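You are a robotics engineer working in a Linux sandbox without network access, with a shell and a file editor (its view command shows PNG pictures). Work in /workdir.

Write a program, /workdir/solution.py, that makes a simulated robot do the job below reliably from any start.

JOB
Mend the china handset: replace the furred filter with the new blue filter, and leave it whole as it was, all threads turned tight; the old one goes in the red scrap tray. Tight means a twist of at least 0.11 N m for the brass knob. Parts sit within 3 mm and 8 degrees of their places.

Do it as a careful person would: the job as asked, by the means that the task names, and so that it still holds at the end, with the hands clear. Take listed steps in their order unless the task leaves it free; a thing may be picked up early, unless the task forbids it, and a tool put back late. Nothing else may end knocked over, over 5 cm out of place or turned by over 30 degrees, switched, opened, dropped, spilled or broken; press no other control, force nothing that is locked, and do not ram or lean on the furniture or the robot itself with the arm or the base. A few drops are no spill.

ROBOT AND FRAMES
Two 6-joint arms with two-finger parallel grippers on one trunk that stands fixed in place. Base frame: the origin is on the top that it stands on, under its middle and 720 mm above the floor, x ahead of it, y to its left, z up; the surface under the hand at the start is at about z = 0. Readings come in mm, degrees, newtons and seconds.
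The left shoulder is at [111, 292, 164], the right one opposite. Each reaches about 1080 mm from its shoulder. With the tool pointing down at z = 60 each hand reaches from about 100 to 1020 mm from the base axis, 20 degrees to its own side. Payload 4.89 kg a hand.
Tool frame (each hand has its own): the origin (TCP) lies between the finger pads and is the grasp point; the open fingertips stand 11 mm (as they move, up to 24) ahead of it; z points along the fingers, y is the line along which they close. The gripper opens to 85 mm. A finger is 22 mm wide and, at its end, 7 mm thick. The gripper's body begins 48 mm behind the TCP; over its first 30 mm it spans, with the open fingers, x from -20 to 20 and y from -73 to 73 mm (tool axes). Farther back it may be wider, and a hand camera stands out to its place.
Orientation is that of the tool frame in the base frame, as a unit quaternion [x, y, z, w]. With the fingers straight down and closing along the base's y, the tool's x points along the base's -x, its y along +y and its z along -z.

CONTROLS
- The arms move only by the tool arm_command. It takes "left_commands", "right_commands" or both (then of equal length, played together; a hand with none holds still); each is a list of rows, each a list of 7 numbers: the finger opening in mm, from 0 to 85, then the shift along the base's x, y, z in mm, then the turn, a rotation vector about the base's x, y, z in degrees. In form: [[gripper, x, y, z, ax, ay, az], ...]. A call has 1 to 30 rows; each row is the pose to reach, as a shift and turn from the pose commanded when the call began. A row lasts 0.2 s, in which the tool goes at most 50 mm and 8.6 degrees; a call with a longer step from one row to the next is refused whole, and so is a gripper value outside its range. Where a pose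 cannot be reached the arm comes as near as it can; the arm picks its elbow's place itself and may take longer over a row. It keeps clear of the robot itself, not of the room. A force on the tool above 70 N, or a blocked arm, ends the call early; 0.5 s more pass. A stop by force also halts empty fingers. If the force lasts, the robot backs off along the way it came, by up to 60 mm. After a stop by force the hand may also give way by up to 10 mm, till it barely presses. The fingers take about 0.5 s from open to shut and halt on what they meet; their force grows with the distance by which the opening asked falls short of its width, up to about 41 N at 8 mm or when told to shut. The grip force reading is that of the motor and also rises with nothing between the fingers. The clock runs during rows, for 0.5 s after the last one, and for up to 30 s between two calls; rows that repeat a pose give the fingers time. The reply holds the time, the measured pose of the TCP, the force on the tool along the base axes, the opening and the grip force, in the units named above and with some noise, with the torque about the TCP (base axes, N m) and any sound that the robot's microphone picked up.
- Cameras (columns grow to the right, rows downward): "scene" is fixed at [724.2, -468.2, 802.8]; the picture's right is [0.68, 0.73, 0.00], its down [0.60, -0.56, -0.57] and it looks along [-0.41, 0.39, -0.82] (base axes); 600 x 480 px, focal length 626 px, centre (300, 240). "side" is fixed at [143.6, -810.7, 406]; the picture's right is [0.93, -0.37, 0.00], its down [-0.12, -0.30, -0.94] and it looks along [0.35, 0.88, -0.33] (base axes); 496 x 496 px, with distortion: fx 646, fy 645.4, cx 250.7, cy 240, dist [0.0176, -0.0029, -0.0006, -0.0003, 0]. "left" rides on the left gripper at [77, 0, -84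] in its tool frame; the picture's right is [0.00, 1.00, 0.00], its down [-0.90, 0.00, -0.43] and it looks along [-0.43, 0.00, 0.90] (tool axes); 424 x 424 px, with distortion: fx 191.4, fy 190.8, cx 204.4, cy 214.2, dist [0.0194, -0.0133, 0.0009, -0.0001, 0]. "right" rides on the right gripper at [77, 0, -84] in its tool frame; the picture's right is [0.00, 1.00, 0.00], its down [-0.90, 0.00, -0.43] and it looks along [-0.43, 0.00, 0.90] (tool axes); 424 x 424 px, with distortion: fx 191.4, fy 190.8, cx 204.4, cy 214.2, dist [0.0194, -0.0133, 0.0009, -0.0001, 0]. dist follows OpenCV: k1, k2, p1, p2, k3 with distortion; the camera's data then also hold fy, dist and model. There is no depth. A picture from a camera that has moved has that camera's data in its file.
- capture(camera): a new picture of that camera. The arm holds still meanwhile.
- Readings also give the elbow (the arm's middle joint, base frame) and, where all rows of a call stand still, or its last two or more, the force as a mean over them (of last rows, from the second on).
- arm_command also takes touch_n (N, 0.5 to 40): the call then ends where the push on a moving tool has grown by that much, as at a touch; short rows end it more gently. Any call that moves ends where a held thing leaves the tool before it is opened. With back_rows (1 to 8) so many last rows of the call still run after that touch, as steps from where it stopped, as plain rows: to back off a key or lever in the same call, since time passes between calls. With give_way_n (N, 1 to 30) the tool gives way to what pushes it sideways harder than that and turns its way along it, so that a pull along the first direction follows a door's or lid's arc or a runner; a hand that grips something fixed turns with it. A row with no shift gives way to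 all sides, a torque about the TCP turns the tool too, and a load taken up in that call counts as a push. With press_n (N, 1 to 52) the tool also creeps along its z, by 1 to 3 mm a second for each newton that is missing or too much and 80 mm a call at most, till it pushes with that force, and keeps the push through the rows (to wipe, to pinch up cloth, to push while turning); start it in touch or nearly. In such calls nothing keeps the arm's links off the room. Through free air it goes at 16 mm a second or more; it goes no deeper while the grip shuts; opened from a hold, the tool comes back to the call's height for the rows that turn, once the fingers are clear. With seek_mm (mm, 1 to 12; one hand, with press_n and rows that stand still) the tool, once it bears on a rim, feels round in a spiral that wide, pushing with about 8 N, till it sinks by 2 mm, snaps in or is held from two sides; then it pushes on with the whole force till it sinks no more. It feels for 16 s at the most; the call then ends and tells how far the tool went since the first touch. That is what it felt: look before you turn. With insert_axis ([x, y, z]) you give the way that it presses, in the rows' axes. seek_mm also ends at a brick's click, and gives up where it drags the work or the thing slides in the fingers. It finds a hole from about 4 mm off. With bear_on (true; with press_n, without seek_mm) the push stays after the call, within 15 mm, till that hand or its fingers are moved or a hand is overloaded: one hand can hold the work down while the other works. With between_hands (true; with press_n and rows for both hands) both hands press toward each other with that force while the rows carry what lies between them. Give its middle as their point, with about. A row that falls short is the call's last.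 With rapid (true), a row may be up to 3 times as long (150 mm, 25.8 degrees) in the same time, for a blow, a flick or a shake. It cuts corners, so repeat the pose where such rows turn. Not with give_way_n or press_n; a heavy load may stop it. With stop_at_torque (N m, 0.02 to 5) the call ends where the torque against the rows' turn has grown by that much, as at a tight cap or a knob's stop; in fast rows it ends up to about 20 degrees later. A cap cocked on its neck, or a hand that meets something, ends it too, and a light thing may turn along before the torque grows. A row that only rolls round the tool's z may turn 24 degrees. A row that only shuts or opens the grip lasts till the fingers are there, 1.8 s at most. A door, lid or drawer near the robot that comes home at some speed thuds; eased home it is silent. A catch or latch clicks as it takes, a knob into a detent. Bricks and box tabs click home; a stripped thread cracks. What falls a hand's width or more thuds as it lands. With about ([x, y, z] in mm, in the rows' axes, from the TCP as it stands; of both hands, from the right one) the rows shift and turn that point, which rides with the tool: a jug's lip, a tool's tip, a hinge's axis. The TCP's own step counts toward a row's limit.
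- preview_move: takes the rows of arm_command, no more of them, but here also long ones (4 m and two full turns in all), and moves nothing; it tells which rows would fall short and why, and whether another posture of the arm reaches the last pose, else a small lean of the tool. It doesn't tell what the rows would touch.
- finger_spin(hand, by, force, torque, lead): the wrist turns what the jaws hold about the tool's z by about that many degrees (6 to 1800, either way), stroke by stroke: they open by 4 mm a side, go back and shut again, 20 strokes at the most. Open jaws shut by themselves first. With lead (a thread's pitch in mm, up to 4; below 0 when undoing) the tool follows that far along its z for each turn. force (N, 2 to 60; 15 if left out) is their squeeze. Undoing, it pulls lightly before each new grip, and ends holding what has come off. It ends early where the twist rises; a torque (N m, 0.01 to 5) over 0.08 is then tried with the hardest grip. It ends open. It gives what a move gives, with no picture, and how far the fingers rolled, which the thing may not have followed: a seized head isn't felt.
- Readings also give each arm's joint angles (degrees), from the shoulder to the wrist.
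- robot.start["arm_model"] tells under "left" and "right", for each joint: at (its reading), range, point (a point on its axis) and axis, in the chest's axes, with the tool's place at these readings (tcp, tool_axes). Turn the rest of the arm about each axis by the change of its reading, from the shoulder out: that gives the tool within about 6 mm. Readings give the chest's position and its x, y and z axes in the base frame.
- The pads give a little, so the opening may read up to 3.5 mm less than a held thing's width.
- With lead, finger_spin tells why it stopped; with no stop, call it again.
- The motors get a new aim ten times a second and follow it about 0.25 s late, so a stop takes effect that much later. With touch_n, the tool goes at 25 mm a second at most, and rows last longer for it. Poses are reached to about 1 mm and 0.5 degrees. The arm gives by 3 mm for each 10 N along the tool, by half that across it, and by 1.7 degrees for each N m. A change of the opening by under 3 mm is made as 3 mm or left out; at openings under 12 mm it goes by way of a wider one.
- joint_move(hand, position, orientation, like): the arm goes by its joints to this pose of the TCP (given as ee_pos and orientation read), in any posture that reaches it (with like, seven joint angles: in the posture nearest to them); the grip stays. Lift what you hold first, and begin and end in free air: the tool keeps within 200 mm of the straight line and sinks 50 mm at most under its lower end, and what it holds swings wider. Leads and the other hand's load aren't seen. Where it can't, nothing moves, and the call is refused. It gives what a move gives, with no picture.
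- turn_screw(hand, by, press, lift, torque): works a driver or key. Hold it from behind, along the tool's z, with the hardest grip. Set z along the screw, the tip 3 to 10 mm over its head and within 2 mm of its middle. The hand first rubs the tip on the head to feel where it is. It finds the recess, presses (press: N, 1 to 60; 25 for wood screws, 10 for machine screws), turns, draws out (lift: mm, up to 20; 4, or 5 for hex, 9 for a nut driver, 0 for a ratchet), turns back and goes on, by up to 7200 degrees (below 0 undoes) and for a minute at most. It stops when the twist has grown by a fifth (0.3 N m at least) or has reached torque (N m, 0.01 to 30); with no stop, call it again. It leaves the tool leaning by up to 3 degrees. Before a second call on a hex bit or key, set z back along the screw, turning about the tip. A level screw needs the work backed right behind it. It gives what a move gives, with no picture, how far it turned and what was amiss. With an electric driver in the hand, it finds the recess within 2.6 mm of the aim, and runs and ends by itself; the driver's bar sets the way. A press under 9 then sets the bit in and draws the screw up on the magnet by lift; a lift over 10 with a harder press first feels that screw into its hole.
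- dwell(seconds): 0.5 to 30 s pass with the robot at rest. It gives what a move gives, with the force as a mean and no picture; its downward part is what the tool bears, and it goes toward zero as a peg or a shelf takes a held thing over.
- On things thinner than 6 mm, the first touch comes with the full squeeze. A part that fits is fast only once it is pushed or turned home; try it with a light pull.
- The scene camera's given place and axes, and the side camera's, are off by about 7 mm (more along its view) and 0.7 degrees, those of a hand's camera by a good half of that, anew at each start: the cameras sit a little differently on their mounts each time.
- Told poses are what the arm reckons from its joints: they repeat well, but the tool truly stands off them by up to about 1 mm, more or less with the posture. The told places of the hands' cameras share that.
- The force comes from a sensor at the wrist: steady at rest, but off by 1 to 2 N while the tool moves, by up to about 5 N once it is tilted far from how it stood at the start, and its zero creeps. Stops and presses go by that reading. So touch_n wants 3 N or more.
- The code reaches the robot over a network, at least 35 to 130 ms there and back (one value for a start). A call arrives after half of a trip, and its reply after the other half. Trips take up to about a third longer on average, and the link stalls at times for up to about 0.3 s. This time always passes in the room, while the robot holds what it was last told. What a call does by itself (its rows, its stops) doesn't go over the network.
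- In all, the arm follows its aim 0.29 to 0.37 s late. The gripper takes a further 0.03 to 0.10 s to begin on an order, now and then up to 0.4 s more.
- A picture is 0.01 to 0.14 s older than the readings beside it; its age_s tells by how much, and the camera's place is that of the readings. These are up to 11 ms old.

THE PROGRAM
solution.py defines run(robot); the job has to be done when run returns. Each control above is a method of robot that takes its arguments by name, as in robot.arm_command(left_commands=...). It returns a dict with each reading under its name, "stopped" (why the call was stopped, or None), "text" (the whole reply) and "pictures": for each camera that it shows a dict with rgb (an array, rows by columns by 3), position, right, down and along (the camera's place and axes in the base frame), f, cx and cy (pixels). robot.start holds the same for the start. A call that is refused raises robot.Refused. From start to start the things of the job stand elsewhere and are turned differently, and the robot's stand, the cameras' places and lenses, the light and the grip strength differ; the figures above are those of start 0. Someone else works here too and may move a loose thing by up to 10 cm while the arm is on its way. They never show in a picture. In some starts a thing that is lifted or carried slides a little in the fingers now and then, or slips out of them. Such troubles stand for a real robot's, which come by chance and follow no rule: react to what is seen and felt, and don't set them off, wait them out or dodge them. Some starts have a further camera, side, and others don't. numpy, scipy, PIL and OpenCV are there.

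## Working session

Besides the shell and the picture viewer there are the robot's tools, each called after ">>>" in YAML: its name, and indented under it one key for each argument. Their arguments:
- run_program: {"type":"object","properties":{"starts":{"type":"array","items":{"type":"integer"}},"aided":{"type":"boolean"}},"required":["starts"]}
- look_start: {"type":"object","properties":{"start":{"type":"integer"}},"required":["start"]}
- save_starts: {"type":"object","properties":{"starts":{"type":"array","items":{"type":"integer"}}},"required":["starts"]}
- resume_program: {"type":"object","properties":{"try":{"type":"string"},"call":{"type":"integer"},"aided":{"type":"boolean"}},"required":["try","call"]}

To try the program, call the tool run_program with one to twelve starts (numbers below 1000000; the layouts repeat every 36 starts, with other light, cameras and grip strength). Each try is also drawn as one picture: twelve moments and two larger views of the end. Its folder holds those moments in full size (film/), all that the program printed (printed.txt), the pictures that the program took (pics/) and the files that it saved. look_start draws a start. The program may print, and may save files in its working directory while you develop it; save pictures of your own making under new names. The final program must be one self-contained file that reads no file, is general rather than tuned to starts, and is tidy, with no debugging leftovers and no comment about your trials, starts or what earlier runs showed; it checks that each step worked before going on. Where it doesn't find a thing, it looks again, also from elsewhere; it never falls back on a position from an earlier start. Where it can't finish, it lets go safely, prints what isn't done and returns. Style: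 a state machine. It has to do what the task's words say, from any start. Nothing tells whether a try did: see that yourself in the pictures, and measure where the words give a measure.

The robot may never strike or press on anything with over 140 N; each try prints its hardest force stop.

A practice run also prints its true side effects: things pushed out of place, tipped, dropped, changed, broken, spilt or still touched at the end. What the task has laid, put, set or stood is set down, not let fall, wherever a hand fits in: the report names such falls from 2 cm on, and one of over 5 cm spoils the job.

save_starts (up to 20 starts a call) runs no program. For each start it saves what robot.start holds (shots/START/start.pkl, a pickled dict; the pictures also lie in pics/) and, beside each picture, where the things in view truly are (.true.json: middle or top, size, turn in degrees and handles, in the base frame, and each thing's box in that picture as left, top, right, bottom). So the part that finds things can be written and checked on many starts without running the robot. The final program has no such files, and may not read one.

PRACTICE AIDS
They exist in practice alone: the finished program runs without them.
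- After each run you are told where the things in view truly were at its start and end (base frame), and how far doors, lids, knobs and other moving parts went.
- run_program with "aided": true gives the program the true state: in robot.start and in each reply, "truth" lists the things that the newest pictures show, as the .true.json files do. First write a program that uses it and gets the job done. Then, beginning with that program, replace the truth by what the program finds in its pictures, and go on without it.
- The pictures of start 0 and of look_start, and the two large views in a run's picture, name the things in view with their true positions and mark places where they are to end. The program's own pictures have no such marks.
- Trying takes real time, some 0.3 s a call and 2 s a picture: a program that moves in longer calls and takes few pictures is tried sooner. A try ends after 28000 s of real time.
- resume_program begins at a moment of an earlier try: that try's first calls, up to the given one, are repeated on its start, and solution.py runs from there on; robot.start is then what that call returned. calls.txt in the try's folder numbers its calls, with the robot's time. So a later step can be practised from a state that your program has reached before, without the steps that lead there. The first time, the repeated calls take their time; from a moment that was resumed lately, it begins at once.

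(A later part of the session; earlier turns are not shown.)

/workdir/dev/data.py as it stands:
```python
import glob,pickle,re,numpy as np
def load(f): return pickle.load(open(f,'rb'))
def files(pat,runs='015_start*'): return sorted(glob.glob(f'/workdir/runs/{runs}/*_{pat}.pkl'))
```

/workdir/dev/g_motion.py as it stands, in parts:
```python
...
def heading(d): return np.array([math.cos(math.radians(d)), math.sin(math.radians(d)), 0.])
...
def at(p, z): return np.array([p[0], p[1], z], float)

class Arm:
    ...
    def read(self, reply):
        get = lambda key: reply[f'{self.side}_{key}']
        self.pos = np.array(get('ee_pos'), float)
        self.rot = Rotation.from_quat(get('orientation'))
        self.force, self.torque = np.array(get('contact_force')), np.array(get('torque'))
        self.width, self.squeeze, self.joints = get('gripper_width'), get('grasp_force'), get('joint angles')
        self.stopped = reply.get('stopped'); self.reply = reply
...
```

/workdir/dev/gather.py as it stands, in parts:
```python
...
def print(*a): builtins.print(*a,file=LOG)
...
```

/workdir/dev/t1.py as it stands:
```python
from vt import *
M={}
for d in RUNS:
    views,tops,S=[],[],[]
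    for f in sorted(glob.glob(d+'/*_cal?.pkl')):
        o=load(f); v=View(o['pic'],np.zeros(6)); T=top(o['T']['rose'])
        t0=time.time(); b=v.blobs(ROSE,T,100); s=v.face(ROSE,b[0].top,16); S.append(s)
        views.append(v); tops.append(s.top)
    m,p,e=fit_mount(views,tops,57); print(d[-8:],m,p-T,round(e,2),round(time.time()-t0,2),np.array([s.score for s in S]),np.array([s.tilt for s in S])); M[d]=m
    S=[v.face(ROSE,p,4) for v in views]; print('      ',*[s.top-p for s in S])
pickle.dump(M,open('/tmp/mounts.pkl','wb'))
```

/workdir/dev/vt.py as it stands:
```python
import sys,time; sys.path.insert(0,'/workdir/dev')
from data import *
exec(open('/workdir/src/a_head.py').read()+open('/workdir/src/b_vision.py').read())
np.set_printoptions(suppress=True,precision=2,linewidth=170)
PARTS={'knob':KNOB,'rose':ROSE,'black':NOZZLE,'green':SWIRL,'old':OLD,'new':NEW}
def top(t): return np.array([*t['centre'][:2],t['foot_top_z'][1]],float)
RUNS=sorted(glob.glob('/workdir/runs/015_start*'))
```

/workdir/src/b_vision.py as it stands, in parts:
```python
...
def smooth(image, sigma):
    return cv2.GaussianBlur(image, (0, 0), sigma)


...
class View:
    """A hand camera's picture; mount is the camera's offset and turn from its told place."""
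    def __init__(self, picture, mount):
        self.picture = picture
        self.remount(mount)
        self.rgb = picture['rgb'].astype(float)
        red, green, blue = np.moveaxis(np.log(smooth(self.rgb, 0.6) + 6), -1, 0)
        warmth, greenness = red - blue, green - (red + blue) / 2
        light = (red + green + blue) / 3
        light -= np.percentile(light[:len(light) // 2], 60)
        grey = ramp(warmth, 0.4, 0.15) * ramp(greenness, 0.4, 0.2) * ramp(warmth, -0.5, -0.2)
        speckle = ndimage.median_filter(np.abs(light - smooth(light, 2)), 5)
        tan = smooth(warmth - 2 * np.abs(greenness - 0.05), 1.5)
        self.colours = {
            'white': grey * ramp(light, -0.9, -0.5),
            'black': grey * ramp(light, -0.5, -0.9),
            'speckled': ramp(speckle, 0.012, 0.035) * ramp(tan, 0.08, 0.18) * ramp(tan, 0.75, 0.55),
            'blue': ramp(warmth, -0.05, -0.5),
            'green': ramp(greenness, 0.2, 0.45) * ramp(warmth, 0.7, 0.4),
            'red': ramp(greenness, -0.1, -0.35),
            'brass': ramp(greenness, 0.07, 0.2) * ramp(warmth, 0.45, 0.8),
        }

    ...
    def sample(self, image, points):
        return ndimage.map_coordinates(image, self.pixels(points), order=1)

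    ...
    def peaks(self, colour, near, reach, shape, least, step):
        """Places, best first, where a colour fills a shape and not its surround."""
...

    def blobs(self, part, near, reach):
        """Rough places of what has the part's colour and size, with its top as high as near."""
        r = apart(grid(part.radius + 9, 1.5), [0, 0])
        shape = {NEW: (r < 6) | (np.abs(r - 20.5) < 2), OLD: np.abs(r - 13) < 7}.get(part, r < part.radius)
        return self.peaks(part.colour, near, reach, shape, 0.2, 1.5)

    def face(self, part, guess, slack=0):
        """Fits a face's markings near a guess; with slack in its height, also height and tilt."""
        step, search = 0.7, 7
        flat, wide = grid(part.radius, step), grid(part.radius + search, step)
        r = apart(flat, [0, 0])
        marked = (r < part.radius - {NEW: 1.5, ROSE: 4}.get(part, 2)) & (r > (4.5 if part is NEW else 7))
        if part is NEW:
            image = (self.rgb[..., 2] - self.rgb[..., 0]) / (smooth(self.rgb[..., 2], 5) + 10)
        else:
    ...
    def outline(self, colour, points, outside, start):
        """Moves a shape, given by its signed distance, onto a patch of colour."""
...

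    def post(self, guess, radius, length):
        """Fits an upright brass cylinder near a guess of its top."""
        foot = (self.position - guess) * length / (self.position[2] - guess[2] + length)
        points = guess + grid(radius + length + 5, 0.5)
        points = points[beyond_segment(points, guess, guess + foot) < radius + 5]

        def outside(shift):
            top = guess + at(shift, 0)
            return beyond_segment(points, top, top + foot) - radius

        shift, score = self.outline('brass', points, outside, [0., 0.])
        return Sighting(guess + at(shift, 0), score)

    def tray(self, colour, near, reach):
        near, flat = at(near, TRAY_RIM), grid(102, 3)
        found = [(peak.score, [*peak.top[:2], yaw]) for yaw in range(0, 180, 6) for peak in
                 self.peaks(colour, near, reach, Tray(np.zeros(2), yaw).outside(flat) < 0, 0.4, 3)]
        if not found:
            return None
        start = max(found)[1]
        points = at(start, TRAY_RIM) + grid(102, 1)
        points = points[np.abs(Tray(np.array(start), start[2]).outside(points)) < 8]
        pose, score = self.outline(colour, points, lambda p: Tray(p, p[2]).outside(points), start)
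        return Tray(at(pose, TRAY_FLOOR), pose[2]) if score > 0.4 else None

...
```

```bash
cd /workdir && cut -c1-200 runs/011_start0/printed.txt | head -70; echo; cut -c1-200 runs/010_start0/printed.txt | head -40; python3 -c "
import json,glob
for t in json.load(open(glob.glob('shots/0/pics/*scene.true.json')[0]))['things']: print(t)
"
```

```text
0 j7 18.9 tz [0.04, 0.07, 0.0] [0.6, -0.4, 0.4] R [1.3, 0.1, 0.4] [-0.09, 0.11, 0.11] 30.0 None []
0 j7 18.9 tz [0.08, 0.05, -0.11] [0.5, 0.2, 0.5] R [1.3, -0.3, 1.3] [-0.05, 0.09, 0.17] 19.8 None []
[(-122.0, [298.0, 143.0, 64.0])]
-4 j7 22.3 tz [-0.01, 0.08, -0.36] [0.8, -0.3, 0.9] R [2.4, -0.9, 0.9] [0.04, -0.01, 0.32] 19.8 None []
-4 j7 26.4 tz [-0.06, -0.04, -0.31] [-0.3, 0.1, 0.5] R [2.7, 0.4, 0.2] [-0.01, 0.1, 0.19] 19.8 None []
-4 j7 30.4 tz [0.04, 0.25, -0.11] [0.5, 0.4, 2.3] R [1.6, -0.7, 0.7] [-0.09, -0.03, 0.34] 19.8 None []
-4 j7 34.7 tz [-0.08, 0.09, -0.03] [0.3, 0.5, 1.6] R [1.1, 0.2, 0.3] [-0.06, 0.09, 0.28] 19.8 None []
-4 j7 38.6 tz [-0.05, -0.06, -0.14] [0.8, -0.2, 0.1] R [1.5, 0.5, 0.2] [-0.06, 0.22, 0.24] 19.8 None []
-4 j7 42.7 tz [-0.09, 0.25, -0.07] [1.4, 0.8, 0.5] R [0.5, -0.6, 0.2] [0.04, -0.05, 0.21] 19.8 None []
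-4 j7 46.7 tz [-0.22, 0.04, -0.01] [0.0, 1.3, 1.9] R [1.3, 0.5, 0.6] [-0.08, 0.1, 0.23] 19.8 None []
-4 j7 51.0 tz [0.16, -0.09, -0.12] [1.1, -1.2, 0.6] R [0.8, -0.1, 0.9] [-0.11, 0.16, 0.29] 19.8 None []
[(-101.0, [297.0, 143.0, 64.0])]
-15 j7 65.7 tz [-0.1, 0.07, 0.0] [0.8, 0.7, -0.1] R [0.3, -0.5, 0.5] [-0.05, 0.03, 0.21] 19.8 None []
-15 j7 80.6 tz [0.15, 0.18, -0.02] [-0.2, -0.4, 0.1] R [0.5, 0.5, 0.5] [-0.14, 0.01, 0.21] 19.8 None []
-15 j7 95.7 tz [-0.05, 0.13, -0.02] [1.0, 0.5, 0.6] R [0.7, -0.6, 0.8] [-0.13, 0.03, 0.17] 19.8 None []
-15 j7 110.7 tz [-0.06, 0.19, -0.02] [0.8, 0.3, 0.1] R [1.0, -0.8, 0.9] [-0.11, 0.01, 0.17] 19.8 None []
-15 j7 125.7 tz [-0.09, 0.14, -0.02] [1.1, 0.7, 0.6] R [1.1, -0.3, 0.4] [-0.11, 0.08, 0.22] 19.8 None []
-15 j7 140.6 tz [-0.12, 0.06, 0.01] [0.6, 1.0, 0.1] R [0.9, 0.0, 0.2] [-0.08, 0.1, 0.14] 19.8 None []
[(0.0, [298.0, 143.0, 65.0])]
8 j7 132.7 tz [-0.03, 0.16, -0.02] [0.6, 0.7, 1.9] R [1.1, -0.8, 0.3] [-0.04, 0.03, 0.14] 19.8 None []
8 j7 124.5 tz [0.01, 0.29, -0.01] [0.6, 0.4, 0.8] R [0.6, -0.6, 0.4] [-0.1, -0.07, 0.14] 19.8 None []
8 j7 117.0 tz [-0.11, 0.18, 0.01] [0.5, 0.7, 0.4] R [0.1, -1.1, 0.8] [-0.07, -0.06, 0.1] 19.8 None []
8 j7 108.8 tz [-0.09, 0.12, 0.0] [1.2, 0.8, 1.1] R [1.2, -0.3, 0.5] [-0.12, 0.03, 0.07] 19.8 None []
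[(-32.0, [298.0, 143.0, 65.0])]
8 j7 100.6 tz [-0.04, 0.04, -0.01] [0.5, 0.4, 0.3] R [0.6, -0.6, 0.2] [-0.03, -0.03, 0.05] 19.8 None []
8 j7 92.8 tz [0.04, 0.07, -0.03] [0.6, -0.2, 0.6] R [1.2, -0.2, 0.6] [-0.11, 0.01, 0.12] 19.8 None []
8 j7 84.5 tz [0.03, 0.08, -0.02] [0.3, 0.0, 1.3] R [1.0, -0.3, 0.5] [-0.09, 0.02, 0.08] 19.8 None []
8 j7 76.6 tz [-0.03, 0.09, -0.01] [1.1, 0.1, 0.1] R [0.8, -0.9, 1.2] [-0.05, 0.03, 0.1] 19.8 None []
[(-63.0, [298.0, 143.0, 64.0])]
8 j7 68.7 tz [-0.01, 0.03, -0.02] [0.5, 0.2, -0.1] R [0.8, -0.1, 0.9] [-0.11, -0.02, 0.09] 19.8 None []
8 j7 60.6 tz [-0.06, 0.22, -0.02] [2.0, 0.3, 0.7] R [0.7, -0.4, 0.9] [-0.08, -0.03, 0.12] 19.8 None []
8 j7 53.0 tz [0.04, -0.01, 0.02] [0.8, -0.9, 1.7] R [0.4, 0.7, 0.3] [-0.11, -0.01, 0.13] 19.8 None []
8 j7 44.8 tz [0.05, 0.06, 0.0] [0.5, -0.7, 0.6] R [0.1, 1.7, 0.8] [-0.17, 0.08, 0.2] 19.4 None []
[(-56.0, [299.0, 143.0, 65.0])]
8 j7 36.7 tz [-0.01, -0.04, 0.03] [-0.1, 0.2, 0.8] R [0.1, 1.2, 0.9] [-0.15, 0.08, 0.17] 19.4 None []
8 j7 28.7 tz [-0.07, -0.08, -0.01] [-0.5, 0.7, 0.3] R [0.6, 1.0, 0.4] [-0.1, 0.13, 0.15] 19.4 None []
8 j7 20.9 tz [0.02, 0.16, 0.0] [1.1, 0.0, 0.2] R [0.5, 1.4, 0.5] [-0.11, 0.08, 0.11] 19.4 None []
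8 j7 12.8 tz [-0.12, 0.12, 0.04] [0.3, 0.8, 1.8] R [0.9, 1.2, 0.1] [-0.16, 0.0, 0.07] 19.4 None []
[(-88.0, [299.0, 143.0, 65.0])]
8 j7 4.9 tz [-0.17, -0.05, 0.09] [0.8, 1.1, 0.1] R [0.5, 0.2, 0.3] [-0.26, 0.11, 0.19] 19.4 None []
8 j7 -2.8 tz [-0.17, 0.28, 0.05] [1.7, 3.3, 1.4] R [-0.1, -0.6, 0.2] [-0.21, -0.2, 0.13] 19.4 None []
8 j7 -10.8 tz [-0.05, -0.03, 0.13] [0.8, 1.2, 0.2] R [-0.1, -0.2, 0.3] [-0.25, 0.02, 0.22] 19.4 None []
8 j7 -18.9 tz [-0.04, -0.06, 0.12] [1.5, 1.1, 0.3] R [0.0, -1.3, 0.6] [-0.17, 0.13, 0.24] 19.8 None []
[(-116.0, [299.0, 143.0, 65.0])]
8 j7 -26.6 tz [-0.04, -0.02, 0.27] [2.6, 2.8, 1.2] R [-0.3, -0.9, 0.0] [-0.29, 0.0, 0.19] 19.8 None []
8 j7 -34.4 tz [0.02, -0.02, 0.25] [2.9, 2.6, 0.1] R [-1.0, -2.1, 0.9] [-0.15, -0.01, 0.12] 19.8 None []
8 j7 -42.3 tz [-0.05, 0.17, 0.29] [3.2, 2.9, 1.1] R [-1.2, -2.1, 0.7] [-0.06, -0.22, -0.04] 19.8 None []
8 j7 -50.7 tz [0.06, -0.2, 0.26] [2.2, 1.7, 0.5] R [-1.0, -1.4, 0.8] [-0.16, 0.13, 0.14] 19.8 None []
[(-137.0, [298.0, 143.0, 65.0])]
8 j7 -58.6 tz [-0.14, 0.09, 0.25] [2.0, 0.0, 0.8] R [-1.0, 1.6, 0.2] [-0.09, -0.16, 0.05] 20.1 None []
8 j7 -66.4 tz [0.02, -0.13, 0.17] [2.6, 0.6, 0.4] R [-0.6, 1.2, 0.1] [-0.11, 0.08, 0.23] 20.1 None []
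8 j7 -74.9 tz [-0.18, 0.04, 0.13] [3.2, -0.7, 0.2] R [-0.7, 1.6, 0.4] [-0.09, -0.06, 0.23] 19.8 None []
8 j7 -82.4 tz [-0.01, 0.04, 0.09] [1.5, -0.6, -0.1] R [-0.6, 1.2, 1.8] [-0.04, 0.0, 0.12] 19.8 None []
[(-138.0, [299.0, 143.0, 65.0])]

{'stopped': None, 'text': 'every row is in reach', 'every row is in reach': '', 'pictures': {}}
move [313.45875977 -30.26541702 101.20231899] {} t 388.9 stopped None []
    right [313.4, -30.2, 101.2] [0.719, -0.66, -0.16, -0.147] [2.4, 0.1, 0.0] [-0.07, 0.29, 0.13] 45.2 0.1 [27.5, -0.1, 0.0, 137.0, 147.1, 66.9, -65.4]
    >> ["right joints allow a turn about the tool's z of: [240.0, -110.0]"]
move [310.51207109   3.41538872  28.69769603] {} t 390.6 stopped None []
    right [310.3, 3.2, 28.6] [0.718, -0.661, -0.16, -0.147] [1.2, -0.1, 0.6] [-0.08, 0.14, 0.08] 45.2 0.0 [32.1, 15.1, 0.0, 137.3, 164.6, 67.8, -60.3]
    >> ["right joints allow a turn about the tool's z of: [230.0, -110.0]"]
move None {} t 392.8 stopped None []
    right [310.3, 3.0, 28.8] [0.719, -0.659, -0.16, -0.148] [1.6, -0.1, 0.8] [-0.11, 0.23, 0.14] 27.0 40.5 [32.1, 15.1, 0.0, 137.4, 164.7, 67.8, -60.5]
    >> ["right joints allow a turn about the tool's z of: [230.0, -110.0]"]
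spin {'by': 1080, 'force': 25, 'lead': 1, 'torque': 0.2} t 455.8 stopped None []
    left [298.4, 143.2, 85.5] [1.0, 0.0, -0.004, 0.007] [-0.3, -0.4, 1.0] [0.05, -0.05, 0.01] 30.8 0.1 [27.1, -7.7, 0.0, 138.8, 131.0, 89.1, -152.9]
    >> ['fingers rolled: 1080.0', 'strokes: 7']
      T {'name': 'china handset body', 'centre': [304.0, 72.0, 33.0], 'size': [208.0, 65.0, 66.0], 'yaw': -85.0, 'tilt': 0, 'foot_top_z': [0.0, 66.0]}
      T {'name': 'blue filter', 'centre': [283.0, 341.0, 9.0], 'size': [44.0, 44.0, 9.0], 'yaw': -176.0, 'tilt': 0, 'foot_top_z': [4.0, 13.0]}
      T {'name': 'spray rose', 'centre': [299.0, 143.0, 42.0], 'size': [58.0, 58.0, 31.0], 'yaw': -81.0, 'tilt': 0, 'foot_top_z': [26.0, 57.0]}
      T {'name': 'brass knob', 'centre': [298.0, 143.0, 67.0], 'size': [20.0, 20.0, 14.0], 'yaw': -97.0, 'tilt': 0, 'foot_top_z': [60.0, 75.0]}
      T {'name': 'furred filter', 'centre': [220.0, 160.0, 5.0], 'size': [44.0, 44.0, 9.0], 'yaw': -84.0, 'tilt': 0, 'foot_top_z': [0.0, 9.0]}
[1.2, 1.0, 1.3] [-0.22, 0.1, 0.13]
spin {'by': 1080, 'force': 25, 'lead': 1, 'torque': 0.2} t 516.7 stopped None []
    left [298.6, 142.7, 82.3] [1.0, 0.001, -0.005, -0.002] [0.4, 0.1, 0.9] [-0.03, 0.05, 0.01] 30.4 0.2 [27.8, -6.7, 0.0, 138.4, 131.0, 90.0, -152.1]
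    >> ['fingers rolled: 900.0', 'strokes: 6']
      T {'name': 'china handset body', 'centre': [304.0, 72.0, 33.0], 'size': [208.0, 65.0, 66.0], 'yaw': -85.0, 'tilt': 0, 'foot_top_z': [0.0, 66.0]}
      T {'name': 'blue filter', 'centre': [283.0, 341.0, 9.0], 'size': [44.0, 44.0, 9.0], 'yaw': -176.0, 'tilt': 0, 'foot_top_z': [4.0, 13.0]}
      T {'name': 'spray rose', 'centre': [298.0, 143.0, 42.0], 'size': [58.0, 58.0, 31.0], 'yaw': -81.0, 'tilt': 0, 'foot_top_z': [26.0, 57.0]}
      T {'name': 'brass knob', 'centre': [298.0, 143.0, 65.0], 'size': [20.0, 20.0, 14.0], 'yaw': 78.0, 'tilt': 0, 'foot_top_z': [58.0, 72.0]}
      T {'name': 'furred filter', 'centre': [220.0, 160.0, 5.0], 'size': [44.0, 44.0, 9.0], 'yaw': -84.0, 'tilt': 0, 'foot_top_z': [0.0, 9.0]}
[0.9, 0.6, 0.7] [-0.16, 0.07, 0.1]
spin {'by': 1080, 'force': 25, 'lead': 1, 'torque': 0.2} t 549.7 stopped the twist at the wrist rose to the torque asked for []
    left [298.3, 143.1, 81.6] [0.076, 0.997, -0.001, -0.003] [0.3, 0.2, 0.0] [-0.04, 0.03, 0.0] 30.0 0.1 [27.6, -6.9, 0.0, 138.7, 131.5, 89.8, 18.9]
    >> ['fingers rolled: 181.0', 'strokes: 4', 'stopped: the twist at the wrist rose to the torque asked for']
      T {'name': 'china handset body', 'centre': [304.0, 72.0, 33.0], 'size': [208.0, 65.0, 66.0], 'yaw': -85.0, 'tilt': 0, 'foot_top_z': [0.0, 67.0]}
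      T {'name': 'blue filter', 'centre': [283.0, 341.0, 9.0], 'size': [44.0, 44.0, 9.0], 'yaw': -176.0, 'tilt': 0, 'foot_top_z': [4.0, 13.0]}
      T {'name': 'spray rose', 'centre': [298.0, 143.0, 42.0], 'size': [58.0, 58.0, 31.0], 'yaw': -81.0, 'tilt': 0, 'foot_top_z': [26.0, 57.0]}
      T {'name': 'brass knob', 'centre': [298.0, 143.0, 64.0], 'size': [20.0, 20.0, 14.0], 'yaw': -122.0, 'tilt': 0, 'foot_top_z': [57.0, 72.0]}
      T {'name': 'furred filter', 'centre': [220.0, 160.0, 5.0], 'size': [44.0, 44.0, 9.0], 'yaw': -84.0, 'tilt': 0, 'foot_top_z': [0.0, 9.0]}
[1.3, 0.1, 0.3] [-0.08, 0.09, 0.11]
{'name': 'china handset body', 'centre': [298.0, 70.0, 33.0], 'size': [208.0, 65.0, 66.0], 'yaw': -90.0, 'tilt': 0, 'foot_top_z': [0.0, 66.0], 'box': [304, 145, 404, 217]}
{'name': 'blue filter', 'centre': [288.0, 397.0, 9.0], 'size': [44.0, 44.0, 9.0], 'yaw': 180.0, 'tilt': 0, 'foot_top_z': [4.0, 13.0], 'box': [460, 78, 474, 96]}
{'name': 'spray rose', 'centre': [298.0, 142.0, 42.0], 'size': [58.0, 58.0, 31.0], 'yaw': -90.0, 'tilt': 0, 'foot_top_z': [26.0, 57.0], 'box': [367, 127, 405, 165]}
{'name': 'brass knob', 'centre': [298.0, 142.0, 64.0], 'size': [20.0, 20.0, 14.0], 'yaw': -90.0, 'tilt': 0, 'foot_top_z': [57.0, 72.0], 'box': [381, 129, 394, 143]}
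{'name': 'scrap', 'top': [305.0, -176.0, 4.0], 'size': [134.0, 114.0], 'yaw': -110.0}
{'name': 'glass cleaner spray', 'centre': [661.0, 480.0, 374.0], 'size': [102.0, 58.0, 228.0], 'yaw': -180.0, 'tilt': 0, 'foot_top_z': [260.0, 488.0]}
{'name': 'bathroom cleaner spray', 'centre': [661.0, 350.0, 374.0], 'size': [102.0, 58.0, 228.0], 'yaw': -180.0, 'tilt': 0, 'foot_top_z': [260.0, 488.0]}
{'name': 'tile sponge', 'centre': [650.0, 110.0, 277.0], 'corners': [[695.0, 143.0, 277.0], [601.0, 137.0, 277.0], [605.0, 77.0, 277.0], [699.0, 84.0, 277.0]], 'top_z': 294.0, 'box': [572, 146, 600, 203]}
{'name': 'bathroom cleaner trigger', 'centre': [693.0, 350.0, 437.0], 'handles': [[696.0, 350.0, 428.0]], 'moves': 'turns', 'axis': [0.0, 1.0, 0.0], 'pivot': [690.0, 350.0, 463.0], 'now': -0.0, 'shut_open': [0.0, 22.0]}
{'name': 'cleaning sponge', 'centre': [650.0, 230.0, 277.0], 'corners': [[697.0, 260.0, 277.0], [603.0, 260.0, 277.0], [603.0, 200.0, 277.0], [697.0, 200.0, 277.0]], 'top_z': 294.0}
{'name': 'handset leaflet', 'centre': [622.0, -180.0, 133.0], 'size': [420.0, 193.0, 265.0], 'yaw': -90.0, 'tilt': 0, 'foot_top_z': [0.0, 265.0], 'box': [224, 249, 600, 480]}
{'name': 'white spares tray', 'centre': [303.0, 352.0, 8.0], 'size': [140.0, 120.0, 16.0], 'yaw': -95.0, 'tilt': 0, 'foot_top_z': [0.0, 16.0], 'box': [416, 69, 478, 132]}
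```

```bash
cd /workdir && python3 - <<'E'
import re
p='src/b_vision.py'; s=open(p).read()
old=s[s.index('    def blobs(self'):s.index('    def face(self')]
new='''    def blobs(self, part, near, reach):
        """Rough places of what has the part's colour and size, with its top as high as near."""
        r = apart(grid(part.radius + 9, 1.5), [0, 0])
        shape = (r < 6) | (np.abs(r - 20.5) < 2) if part is NEW else r < part.radius
        return self.peaks(part.colour, near, reach, shape, 0.2, 1.5)

'''
s=s.replace(old,new)
old=s[s.index('    def post(self'):s.index('    def tray(self')]
new='''    def cylinder(self, colour, guess, radius, length):
        """Fits the outline of an upright cylinder near a guess of its top."""
        foot = (self.position - guess) * length / (self.position[2] - guess[2] + length)
        points = guess + grid(radius + length + 5, 0.5)
        points = points[beyond_segment(points, guess, guess + foot) < radius + 5]

        def outside(shift):
            top = guess + at(shift, 0)
            return beyond_segment(points, top, top + foot) - radius

        shift, score = self.outline(colour, points, outside, [0., 0.])
        return Sighting(guess + at(shift, 0), score)

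'''
s=s.replace(old,new)
open(p,'w').write(s)
E
ls /tmp/mounts.pkl || (cd dev && python3 t1.py | tail -3)
cat > dev/t10.py <<'E'
from vt import *
from collections import defaultdict
M=pickle.load(open('/tmp/mounts.pkl','rb')); R=defaultdict(list)
for d in RUNS:
    for f in sorted(glob.glob(d+'/*.pkl')):
        o=load(f); tag=f.split('/')[-1][4:-4]; n=int(f.split('/')[-1][:3])
        if not re.match('(look|put)_old|tray|bare|endR|grip_old|put_green',tag): continue
        right='endR' in tag or (n>70 and 'old' in tag)
        v=View(o['pic'],np.zeros(6) if right else M[d]); T=top(o['T']['old'])
        B=v.blobs(OLD,T,200)
        if not B: print(f,'none'); continue
        t=[b for b in B if apart(b.top,T)<15]; fl=[b for b in B if apart(b.top,T)>=15]
        if not t: print(f,'miss',B); continue
        s=v.cylinder('speckled',t[0].top,22,9 if 0 else 0.1); s2=v.cylinder('speckled',t[0].top,22,9)
        fs=max([v.cylinder('speckled',b.top,22,9).score for b in fl],default=0)
        R[tag+('R' if right else '')+str(int(T[2]>30))].append([*(t[0].top-T)[:2],t[0].score,*(s.top-T)[:2],*(s2.top-T)[:2],s2.score,max([b.score for b in fl],default=0),fs])
for k,v in sorted(R.items()): v=np.array(v); print(f'{k:12s}',len(v),'\n   mean',v.mean(0),'\n   sd  ',v.std(0),'\n   min ',v.min(0),'\n   max ',v.max(0))
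E
cd dev && python3 t10.py
```

```text
/tmp/mounts.pkl
/workdir/runs/015_start101/031_put_green.pkl none
/workdir/runs/015_start14/031_put_green.pkl miss [Sighting(top=array([451., -18.,  35.]), score=np.float64(0.35825118604906725), tilt=0.0), Sighting(top=array([451. ,  70.5,  35. ]), score=np.float64(0.30057683075958286), tilt=0.0), Sighting(top=array([470.5, -28.5,  35. ]), score=np.float64(0.2603625964821302), tilt=0.0)]
/workdir/runs/015_start36/031_put_green.pkl miss [Sighting(top=array([446.5,  86. ,  35. ]), score=np.float64(0.308610152238159), tilt=0.0), Sighting(top=array([488.5,  84.5,  35. ]), score=np.float64(0.28589218189271537), tilt=0.0), Sighting(top=array([446.5, 171.5,  35. ]), score=np.float64(0.2783842641446568), tilt=0.0)]
/workdir/runs/015_start40/031_put_green.pkl none
/workdir/runs/015_start40/038_bare.pkl miss [Sighting(top=array([340.5, 193.5,   9. ]), score=np.float64(0.48371253442938955), tilt=0.0), Sighting(top=array([337.5,  78. ,   9. ]), score=np.float64(0.47232744394155446), tilt=0.0), Sighting(top=array([447.,  90.,   9.]), score=np.float64(0.41511604304940386), tilt=0.0), Sighting(top=array([492. , 109.5,   9. ]), score=np.float64(0.3197079990827052), tilt=0.0)]
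/workdir/runs/015_start43/031_put_green.pkl miss [Sighting(top=array([363.5, -31. ,  35. ]), score=np.float64(0.29373507838445234), tilt=0.0)]
/workdir/runs/015_start47/031_put_green.pkl miss [Sighting(top=array([416. ,  98.5,  35. ]), score=np.float64(0.2998443791601399), tilt=0.0), Sighting(top=array([438.5,   2.5,  35. ]), score=np.float64(0.24157326680047642), tilt=0.0), Sighting(top=array([411.5,  11.5,  35. ]), score=np.float64(0.238108806993474), tilt=0.0)]
/workdir/runs/015_start47/032_look_old.pkl miss [Sighting(top=array([278. , -57.5,  35. ]), score=np.float64(0.4116310967698228), tilt=0.0), Sighting(top=array([ 327.5, -128. ,   35. ]), score=np.float64(0.408603915134364), tilt=0.0), Sighting(top=array([407.,  43.,  35.]), score=np.float64(0.40563899927456465), tilt=0.0), Sighting(top=array([278.,  40.,  35.]), score=np.float64(0.38301353191244625), tilt=0.0)]
/workdir/runs/015_start47/033_grip_old.pkl miss [Sighting(top=array([231.5,  -2. ,  35. ]), score=np.float64(0.34231256504320595), tilt=0.0), Sighting(top=array([338. , -54.5,  35. ]), score=np.float64(0.3203793791934033), tilt=0.0), Sighting(top=array([257.,  16.,  35.]), score=np.float64(0.31890452454083407), tilt=0.0), Sighting(top=array([393.5,  43. ,  35. ]), score=np.float64(0.3125269556094421), tilt=0.0)]
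/workdir/runs/015_start55/031_put_green.pkl miss [Sighting(top=array([417.5,  20.5,  35. ]), score=np.float64(0.3847257820427248), tilt=0.0)]
/workdir/runs/015_start55/033_grip_old.pkl miss [Sighting(top=array([284.,  70.,  35.]), score=np.float64(0.3531773172960022), tilt=0.0), Sighting(top=array([227.,  -8.,  35.]), score=np.float64(0.3272840408780709), tilt=0.0), Sighting(top=array([ 380., -128.,   35.]), score=np.float64(0.3225680829430574), tilt=0.0), Sighting(top=array([290., -56.,  35.]), score=np.float64(0.30911110449559853), tilt=0.0)]
/workdir/runs/015_start58/031_put_green.pkl miss [Sighting(top=array([476.5,  82.5,  35. ]), score=np.float64(0.38622230205142355), tilt=0.0)]
/workdir/runs/015_start58/033_grip_old.pkl miss [Sighting(top=array([346., 120.,  35.]), score=np.float64(0.3963442432901861), tilt=0.0), Sighting(top=array([341.5, -37.5,  35. ]), score=np.float64(0.3750243354311923), tilt=0.0), Sighting(top=array([308.5,  16.5,  35. ]), score=np.float64(0.33465216286910104), tilt=0.0), Sighting(top=array([278.5,  46.5,  35. ]), score=np.float64(0.32848307182174674), tilt=0.0)]
/workdir/runs/015_start58/083_grip_old.pkl miss [Sighting(top=array([521.5, 119. ,   9. ]), score=np.float64(0.43997728963178123), tilt=0.0), Sighting(top=array([521.5, 293. ,   9. ]), score=np.float64(0.4007808268943623), tilt=0.0), Sighting(top=array([619., 161.,   9.]), score=np.float64(0.3964428852096975), tilt=0.0), Sighting(top=array([620.5, 245. ,   9. ]), score=np.float64(0.3531976967298309), tilt=0.0)]
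/workdir/runs/015_start64/031_put_green.pkl none
/workdir/runs/015_start64/038_bare.pkl miss [Sighting(top=array([373.5, 235.5,   9. ]), score=np.float64(0.45499642633770865), tilt=0.0), Sighting(top=array([468.,  99.,   9.]), score=np.float64(0.3570385970094434), tilt=0.0), Sighting(top=array([520.5, 237. ,   9. ]), score=np.float64(0.33228948132495784), tilt=0.0), Sighting(top=array([556.5, 195. ,   9. ]), score=np.float64(0.32333710900937745), tilt=0.0)]
/workdir/runs/015_start69/031_put_green.pkl miss [Sighting(top=array([369. , -32.5,  35. ]), score=np.float64(0.4000706228512304), tilt=0.0)]
/workdir/runs/015_start69/038_bare.pkl miss [Sighting(top=array([514.5, 134. ,   9. ]), score=np.float64(0.4288975178028738), tilt=0.0), Sighting(top=array([375. ,  24.5,   9. ]), score=np.float64(0.3295124104568329), tilt=0.0), Sighting(top=array([390.,  23.,   9.]), score=np.float64(0.32765749156778956), tilt=0.0), Sighting(top=array([444.,  80.,   9.]), score=np.float64(0.3179040152914189), tilt=0.0)]
bare0        7 
   mean [-7.07 -4.93  0.41 -5.05 -4.58 -2.49 -2.08  0.54  0.4   0.56] 
   sd   [6.25 2.23 0.06 4.06 1.26 3.76 2.17 0.14 0.02 0.08] 
   min  [-13.5   -7.5    0.34  -9.51  -6.1   -6.    -6.35   0.32   0.35   0.42] 
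   max  [ 3.    0.    0.51  2.02 -2.46  5.19  0.45  0.76  0.43  0.67]
endRR0       10 
   mean [-0.75  2.85  0.52 -0.65  0.31 -0.55 -0.32  0.6   0.34  0.35] 
   sd   [3.5  2.88 0.06 3.23 2.3  3.31 2.53 0.05 0.04 0.04] 
   min  [-6.   -3.    0.44 -6.23 -2.84 -6.95 -3.76  0.52  0.28  0.26] 
   max  [4.5  7.5  0.63 4.21 4.12 4.18 4.11 0.69 0.42 0.4 ]
grip_old1    7 
   mean [-7.93 -0.43  0.4  -7.5  -0.44 -2.63 -0.58  0.42  0.37  0.5 ] 
   sd   [1.05 0.68 0.03 0.73 0.72 0.88 0.69 0.04 0.01 0.09] 
   min  [-9.   -1.5   0.37 -8.37 -1.74 -3.76 -1.93  0.37  0.36  0.33] 
   max  [-6.    0.    0.47 -6.21  0.32 -1.13  0.13  0.47  0.41  0.59]
grip_oldR0   9 
   mean [-5.5  -2.83  0.41 -3.41 -2.1  -0.39 -2.24  0.56  0.36  0.44] 
   sd   [3.46 4.77 0.07 2.57 3.63 2.95 3.47 0.07 0.02 0.08] 
   min  [-10.5  -13.5    0.33  -7.55 -10.18  -4.69  -8.43   0.48   0.33   0.35] 
   max  [1.5  3.   0.56 1.09 2.94 3.87 2.89 0.68 0.41 0.6 ]
look_old1    9 
   mean [-4.83 -0.33  0.56 -4.4  -0.6  -2.03 -0.51  0.62  0.41  0.47] 
   sd   [0.62 0.62 0.05 1.19 0.41 1.14 0.4  0.07 0.04 0.04] 
   min  [-6.   -1.5   0.47 -6.52 -1.44 -4.   -1.32  0.51  0.36  0.41] 
   max  [-4.5   0.    0.64 -2.53  0.01 -0.39  0.16  0.74  0.47  0.56]
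look_oldR0   10 
   mean [-3.45  0.45  0.57 -2.59  0.    0.28 -0.12  0.67  0.38  0.43] 
   sd   [2.51 3.74 0.09 2.53 2.7  2.87 2.56 0.07 0.05 0.1 ] 
   min  [-7.5  -4.5   0.43 -6.1  -4.25 -3.88 -3.83  0.47  0.31  0.27] 
   max  [0.   9.   0.72 1.93 5.38 4.61 4.68 0.72 0.46 0.57]
put_old0     10 
   mean [-2.7   0.    0.6  -2.75  0.27  0.07  0.07  0.66  0.39  0.42] 
   sd   [1.31 0.95 0.06 1.29 0.56 1.01 0.63 0.06 0.02 0.05] 
   min  [-4.5  -1.5   0.5  -4.42 -0.45 -1.36 -0.7   0.54  0.36  0.33] 
   max  [-1.5   1.5   0.74 -0.89  1.44  1.82  1.55  0.74  0.41  0.5 ]
put_oldR0    10 
   mean [ 0.75 -1.2   0.57  0.49 -1.11  1.88 -1.1   0.65  0.39  0.42] 
   sd   [4.09 1.87 0.1  3.39 1.97 3.52 2.11 0.14 0.05 0.08] 
   min  [-4.5  -3.    0.45 -4.4  -2.86 -2.88 -3.12  0.44  0.31  0.29] 
   max  [10.5   3.    0.75  7.83  3.95  9.24  4.45  0.87  0.47  0.55]
tray0        11 
   mean [-4.5  -0.27  0.43 -2.85  0.49 -0.97 -0.52  0.57  0.4   0.47] 
   sd   [3.07 4.09 0.03 2.25 2.51 2.43 2.14 0.05 0.05 0.11] 
   min  [-12.    -6.     0.36  -9.32  -6.31  -7.99  -5.05   0.44   0.32   0.32] 
   max  [ 0.    9.    0.5  -0.86  4.    1.07  3.14  0.67  0.48  0.69]
```

```bash
cd /workdir/dev && cat > t11.py <<'E'
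from vt import *
from PIL import Image
M=pickle.load(open('/tmp/mounts.pkl','rb')); a=[]
for d in RUNS[:10:2]:
    row=[]
    for tag,n in(('look_old',0),('put_old',0),('put_old',-1)):
        o=load(sorted(glob.glob(d+f'/*_{tag}.pkl'))[n]); right=n<0
        v=View(o['pic'],np.zeros(6) if right else M[d]); T=top(o['T']['old'])
        G=T+grid(45,.45)[:200,:200]
        im=np.dstack([v.sample(v.rgb[...,c],G) for c in range(3)]).astype(np.uint8); m=np.dstack([v.sample(v.colours['speckled'],G)*255]*3).astype(np.uint8)
        row+=[im,m]
    a.append(np.hstack(row))
Image.fromarray(np.vstack(a)).save('/tmp/m.png')
E
python3 t11.py
```

```text
(no output)
```

View /tmp/m.png

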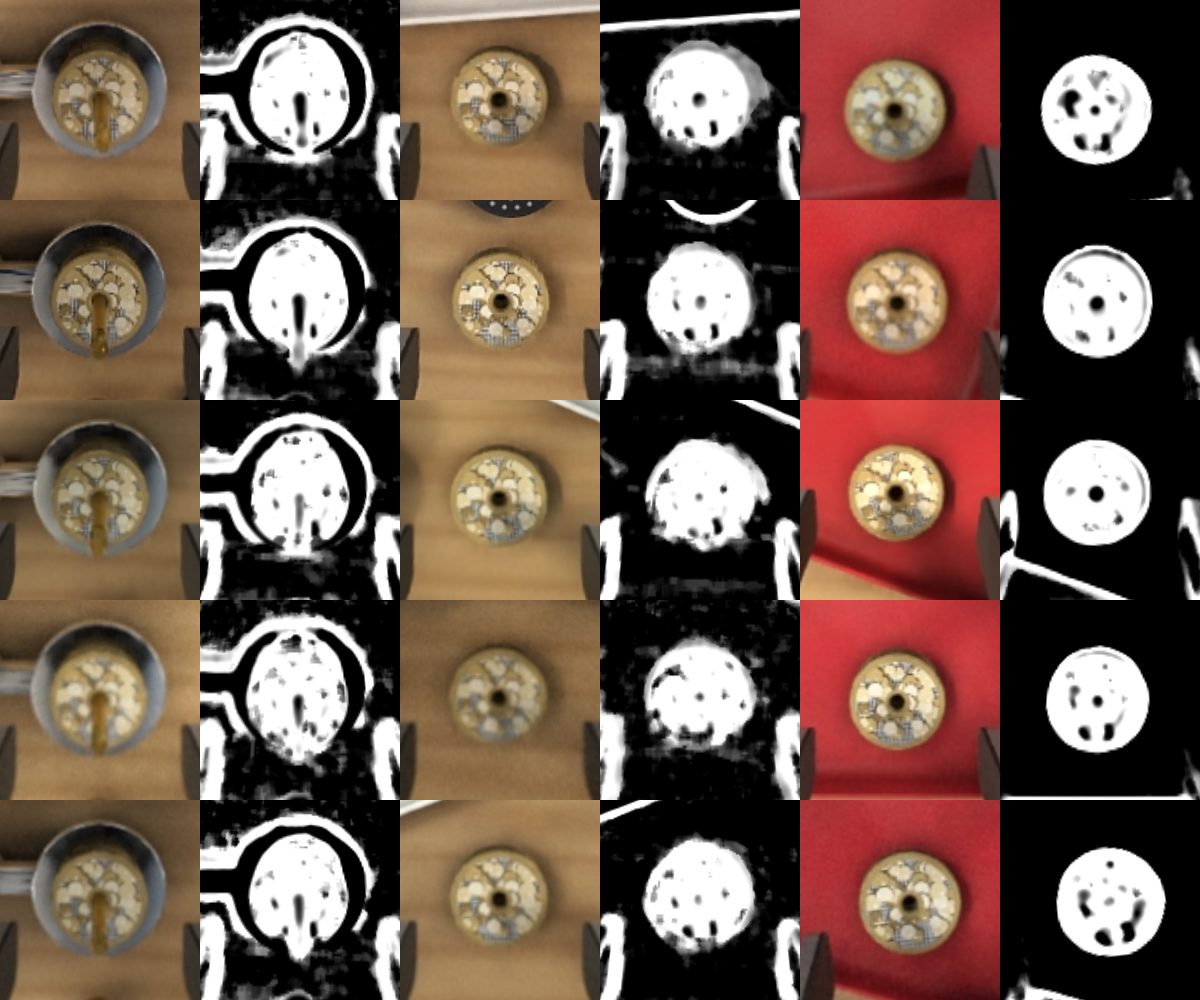

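```bash
cd /workdir && python3 - <<'E'
p='src/b_vision.py'; s=open(p).read()
s=s.replace("""        tan = smooth(warmth - 2 * np.abs(greenness - 0.05), 1.5)
""","""        tan = smooth(warmth - 2 * np.abs(greenness - 0.05), 1.5)
        mottled = ramp(speckle, 0.012, 0.035) * ramp(tan, 0.08, 0.18) * ramp(tan, 0.75, 0.55)
""")
s=s.replace("""'speckled': ramp(speckle, 0.012, 0.035) * ramp(tan, 0.08, 0.18) * ramp(tan, 0.75, 0.55),""","""'speckled': ramp(smooth(mottled, 5), 0.55, 0.75),""")
open(p,'w').write(s)
E
cd dev && sed -i 's/|grip_old|put_green//' t10.py && python3 t10.py | cut -c1-200; python3 t11.py
```

```text
/workdir/runs/015_start55/038_bare.pkl miss [Sighting(top=array([548., 184.,   9.]), score=np.float64(0.48484432866184207), tilt=0.0), Sighting(top=array([392. , 131.5,   9. ]), score=np.float64(0.478
/workdir/runs/015_start64/038_bare.pkl miss [Sighting(top=array([364.5, 234. ,   9. ]), score=np.float64(0.48378480425814685), tilt=0.0), Sighting(top=array([460.5,  93. ,   9. ]), score=np.float64(0.
bare0        8 
   mean [-6.38 -5.44  0.58 -4.61 -4.94  0.19 -0.73  0.75  0.45  0.54] 
   sd   [4.73 1.49 0.13 3.72 1.89 3.45 2.44 0.1  0.08 0.09] 
   min  [-13.5   -7.5    0.4   -8.41  -7.52  -3.81  -4.13   0.56   0.32   0.41] 
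   max  [ 3.   -3.    0.75  4.13 -1.16  5.93  2.93  0.84  0.62  0.65]
endRR0       10 
   mean [-0.9  -1.5   0.79 -1.08 -1.49 -0.83 -1.85  0.76  0.18  0.19] 
   sd   [2.78 2.01 0.06 2.93 2.1  3.08 2.55 0.07 0.17 0.17] 
   min  [-6.   -3.    0.67 -6.5  -3.72 -7.07 -5.23  0.62  0.    0.  ] 
   max  [3.   3.   0.86 2.81 3.44 2.75 2.62 0.86 0.54 0.54]
look_old1    10 
   mean [-4.8  -0.9   0.7  -4.89 -0.86 -3.03 -0.88  0.73  0.47  0.5 ] 
   sd   [2.75 0.99 0.1  1.55 0.61 1.7  0.69 0.07 0.06 0.1 ] 
   min  [-12.    -3.     0.42  -8.16  -2.39  -6.54  -2.69   0.55   0.37   0.28] 
   max  [-1.5   0.    0.81 -2.57 -0.11 -0.49 -0.27  0.82  0.55  0.64]
look_oldR0   10 
   mean [-2.4   0.    0.81 -2.35 -0.14  0.04 -0.13  0.77  0.39  0.38] 
   sd   [2.94 2.32 0.05 3.12 2.25 3.35 2.27 0.05 0.08 0.09] 
   min  [-7.5  -4.5   0.72 -6.99 -4.12 -5.96 -4.07  0.7   0.22  0.23] 
   max  [3.   4.5  0.88 3.56 4.81 6.44 5.05 0.87 0.5  0.5 ]
put_old0     10 
   mean [-3.15  0.3   0.85 -2.89  0.38 -0.83  0.48  0.79  0.41  0.42] 
   sd   [1.25 0.6  0.04 1.08 0.59 1.03 0.63 0.04 0.05 0.11] 
   min  [-4.5   0.    0.78 -4.42 -0.34 -2.39 -0.25  0.69  0.3   0.29] 
   max  [-1.5   1.5   0.91 -1.17  1.77  1.38  1.91  0.84  0.49  0.66]
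put_oldR0    10 
   mean [-0.45 -0.9   0.86 -0.49 -0.91  1.36 -0.93  0.83  0.43  0.48] 
   sd   [2.93 2.03 0.06 2.99 1.99 3.4  2.13 0.05 0.11 0.13] 
   min  [-6.   -3.    0.72 -5.39 -3.03 -3.87 -3.17  0.69  0.23  0.28] 
   max  [4.5  4.5  0.92 4.96 4.24 7.64 4.64 0.9  0.59 0.64]
tray0        11 
   mean [-1.91  0.55  0.75 -2.17  0.72 -0.34  0.22  0.76  0.38  0.46] 
   sd   [2.13 1.95 0.08 1.69 2.28 1.74 1.55 0.09 0.14 0.21] 
   min  [-6.   -4.5   0.59 -6.65 -4.66 -4.45 -2.97  0.51  0.    0.  ] 
   max  [3.   3.   0.84 0.25 5.1  2.53 3.78 0.85 0.49 0.72]
```

```bash
cd /workdir/dev && cat > t11.py <<'E'
from vt import *
from PIL import Image
M=pickle.load(open('/tmp/mounts.pkl','rb')); a=[];b=[]
for d in RUNS:
    o=load(sorted(glob.glob(d+f'/*_look_old.pkl'))[0])
    v=View(o['pic'],M[d]); T=top(o['T']['old'])
    G=T+grid(45,.45)[:200,:200]
    im=np.dstack([v.sample(v.rgb[...,c],G) for c in range(3)]).astype(np.uint8); m=np.dstack([v.sample(v.colours['speckled'],G)*255]*3).astype(np.uint8)
    a.append(np.vstack([im,m]))
Image.fromarray(np.vstack([np.hstack(a[:5]),np.hstack(a[5:])])).save('/tmp/m.png')
E
python3 t11.py
```

```text
(no output)
```

View /tmp/m.png

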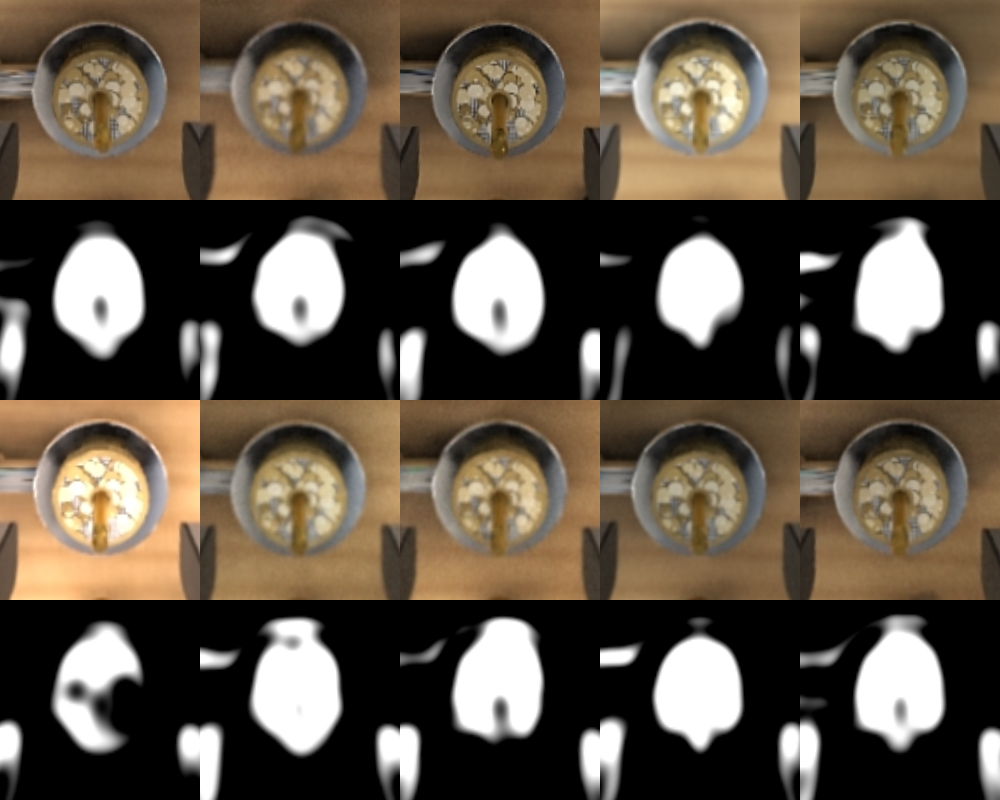

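```bash
cd /workdir && python3 - <<'E'
p='src/b_vision.py'; s=open(p).read()
s=s.replace("""            'white': grey""","""            'grey': grey,
            'white': grey""")
s=s.replace("points = points[beyond_segment(points, guess, guess + foot) < radius + 5]","points = points[np.abs(beyond_segment(points, guess, guess + foot) - radius) < 6]")
s=s.replace("grid(radius + length + 5, 0.5)","grid(radius + length + 6, 0.5)")
open(p,'w').write(s)
E
cd dev && cat > t12.py <<'E'
from vt import *
from collections import defaultdict
from PIL import Image
M=pickle.load(open('/tmp/mounts.pkl','rb')); R=defaultdict(list); a=[]
FL=Part('flange','grey',32.5,26,0)
for d in RUNS:
    for tag in('look_old','bare','aim_new','on_new','put_green','put_old'):
        f=sorted(glob.glob(d+f'/*_{tag}.pkl'))[0]; o=load(f); v=View(o['pic'],M[d])
        b=o['T']['body']; T=at(np.array(b['centre'])-72*heading(b['yaw']),26)+[0,-.45,0]
        if tag=='look_old': T=at(top(o['T']['old']),26)
        if tag in('look_old','bare'):
            G=T+grid(45,.45)[:200,:200]
            a.append(np.vstack([np.dstack([v.sample(v.rgb[...,c],G) for c in range(3)]).astype(np.uint8),np.dstack([v.sample(v.colours['grey'],G)*255]*3).astype(np.uint8)]))
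        B=v.blobs(FL,T,15)
        if not B: print(f,'none'); continue
        s=v.cylinder('grey',B[0].top,32.5,0)
        others=[top(o['T'][k]) for k in('rose','black')]
        F=[x for x in v.blobs(FL,T,200) if apart(x.top,T)>15 and min(apart(x.top,p) for p in others)>40]
        R[tag].append([*(B[0].top-T)[:2],B[0].score,*(s.top-T)[:2],s.score,max([v.cylinder('grey',x.top,32.5,0).score for x in F],default=0)])
for k,v in sorted(R.items()): v=np.array(v); print(f'{k:12s}',len(v),'\n   mean',v.mean(0),'\n   sd  ',v.std(0),'\n   min ',v.min(0),'\n   max ',v.max(0))
Image.fromarray(np.vstack([np.hstack(a[i:i+7]) for i in(0,7,13)])).save('/tmp/m.png')
E
python3 t12.py
```

```text
/workdir/runs/015_start101/031_put_green.pkl none
/workdir/runs/015_start101/037_put_old.pkl none
/workdir/runs/015_start14/031_put_green.pkl none
/workdir/runs/015_start14/037_put_old.pkl none
/workdir/runs/015_start36/037_put_old.pkl none
/workdir/runs/015_start40/031_put_green.pkl none
/workdir/runs/015_start40/037_put_old.pkl none
/workdir/runs/015_start43/031_put_green.pkl none
/workdir/runs/015_start43/037_put_old.pkl none
/workdir/runs/015_start47/031_put_green.pkl none
/workdir/runs/015_start47/037_put_old.pkl none
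/workdir/runs/015_start55/031_put_green.pkl none
/workdir/runs/015_start55/037_put_old.pkl none
/workdir/runs/015_start58/031_put_green.pkl none
/workdir/runs/015_start58/037_put_old.pkl none
/workdir/runs/015_start64/031_put_green.pkl none
/workdir/runs/015_start64/037_put_old.pkl none
/workdir/runs/015_start69/031_put_green.pkl none
/workdir/runs/015_start69/037_put_old.pkl none
aim_new      10 
   mean [ 0.    0.    0.8   0.08 -0.34  0.85  0.45] 
   sd   [0.   0.   0.01 0.31 0.32 0.03 0.11] 
   min  [ 0.    0.    0.77 -0.57 -0.73  0.78  0.29] 
   max  [0.   0.   0.81 0.59 0.41 0.88 0.72]
bare         10 
   mean [-0.15  0.    0.83 -0.17 -0.41  0.87  0.36] 
   sd   [0.45 0.   0.01 0.43 0.31 0.02 0.11] 
   min  [-1.5   0.    0.82 -1.   -0.66  0.82  0.24] 
   max  [0.   0.   0.85 0.31 0.4  0.88 0.55]
look_old     10 
   mean [-0.75 -0.3   0.39 -0.77 -0.54  0.74  0.34] 
   sd   [0.75 0.6  0.05 0.46 0.38 0.05 0.24] 
   min  [-1.5  -1.5   0.3  -1.5  -1.07  0.64  0.  ] 
   max  [ 0.    0.    0.49  0.06 -0.02  0.8   0.67]
on_new       10 
   mean [-0.45  0.    0.64 -0.44 -0.64  0.81  0.3 ] 
   sd   [0.69 0.67 0.02 0.56 0.53 0.03 0.29] 
   min  [-1.5  -1.5   0.6  -1.31 -1.49  0.76  0.  ] 
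   max  [0.   1.5  0.68 0.24 0.62 0.85 0.82]
put_green    1 
   mean [ 7.5   0.    0.22  7.5  -0.02  0.09  0.  ] 
   sd   [0. 0. 0. 0. 0. 0. 0.] 
   min  [ 7.5   0.    0.22  7.5  -0.02  0.09  0.  ] 
   max  [ 7.5   0.    0.22  7.5  -0.02  0.09  0.  ]
```

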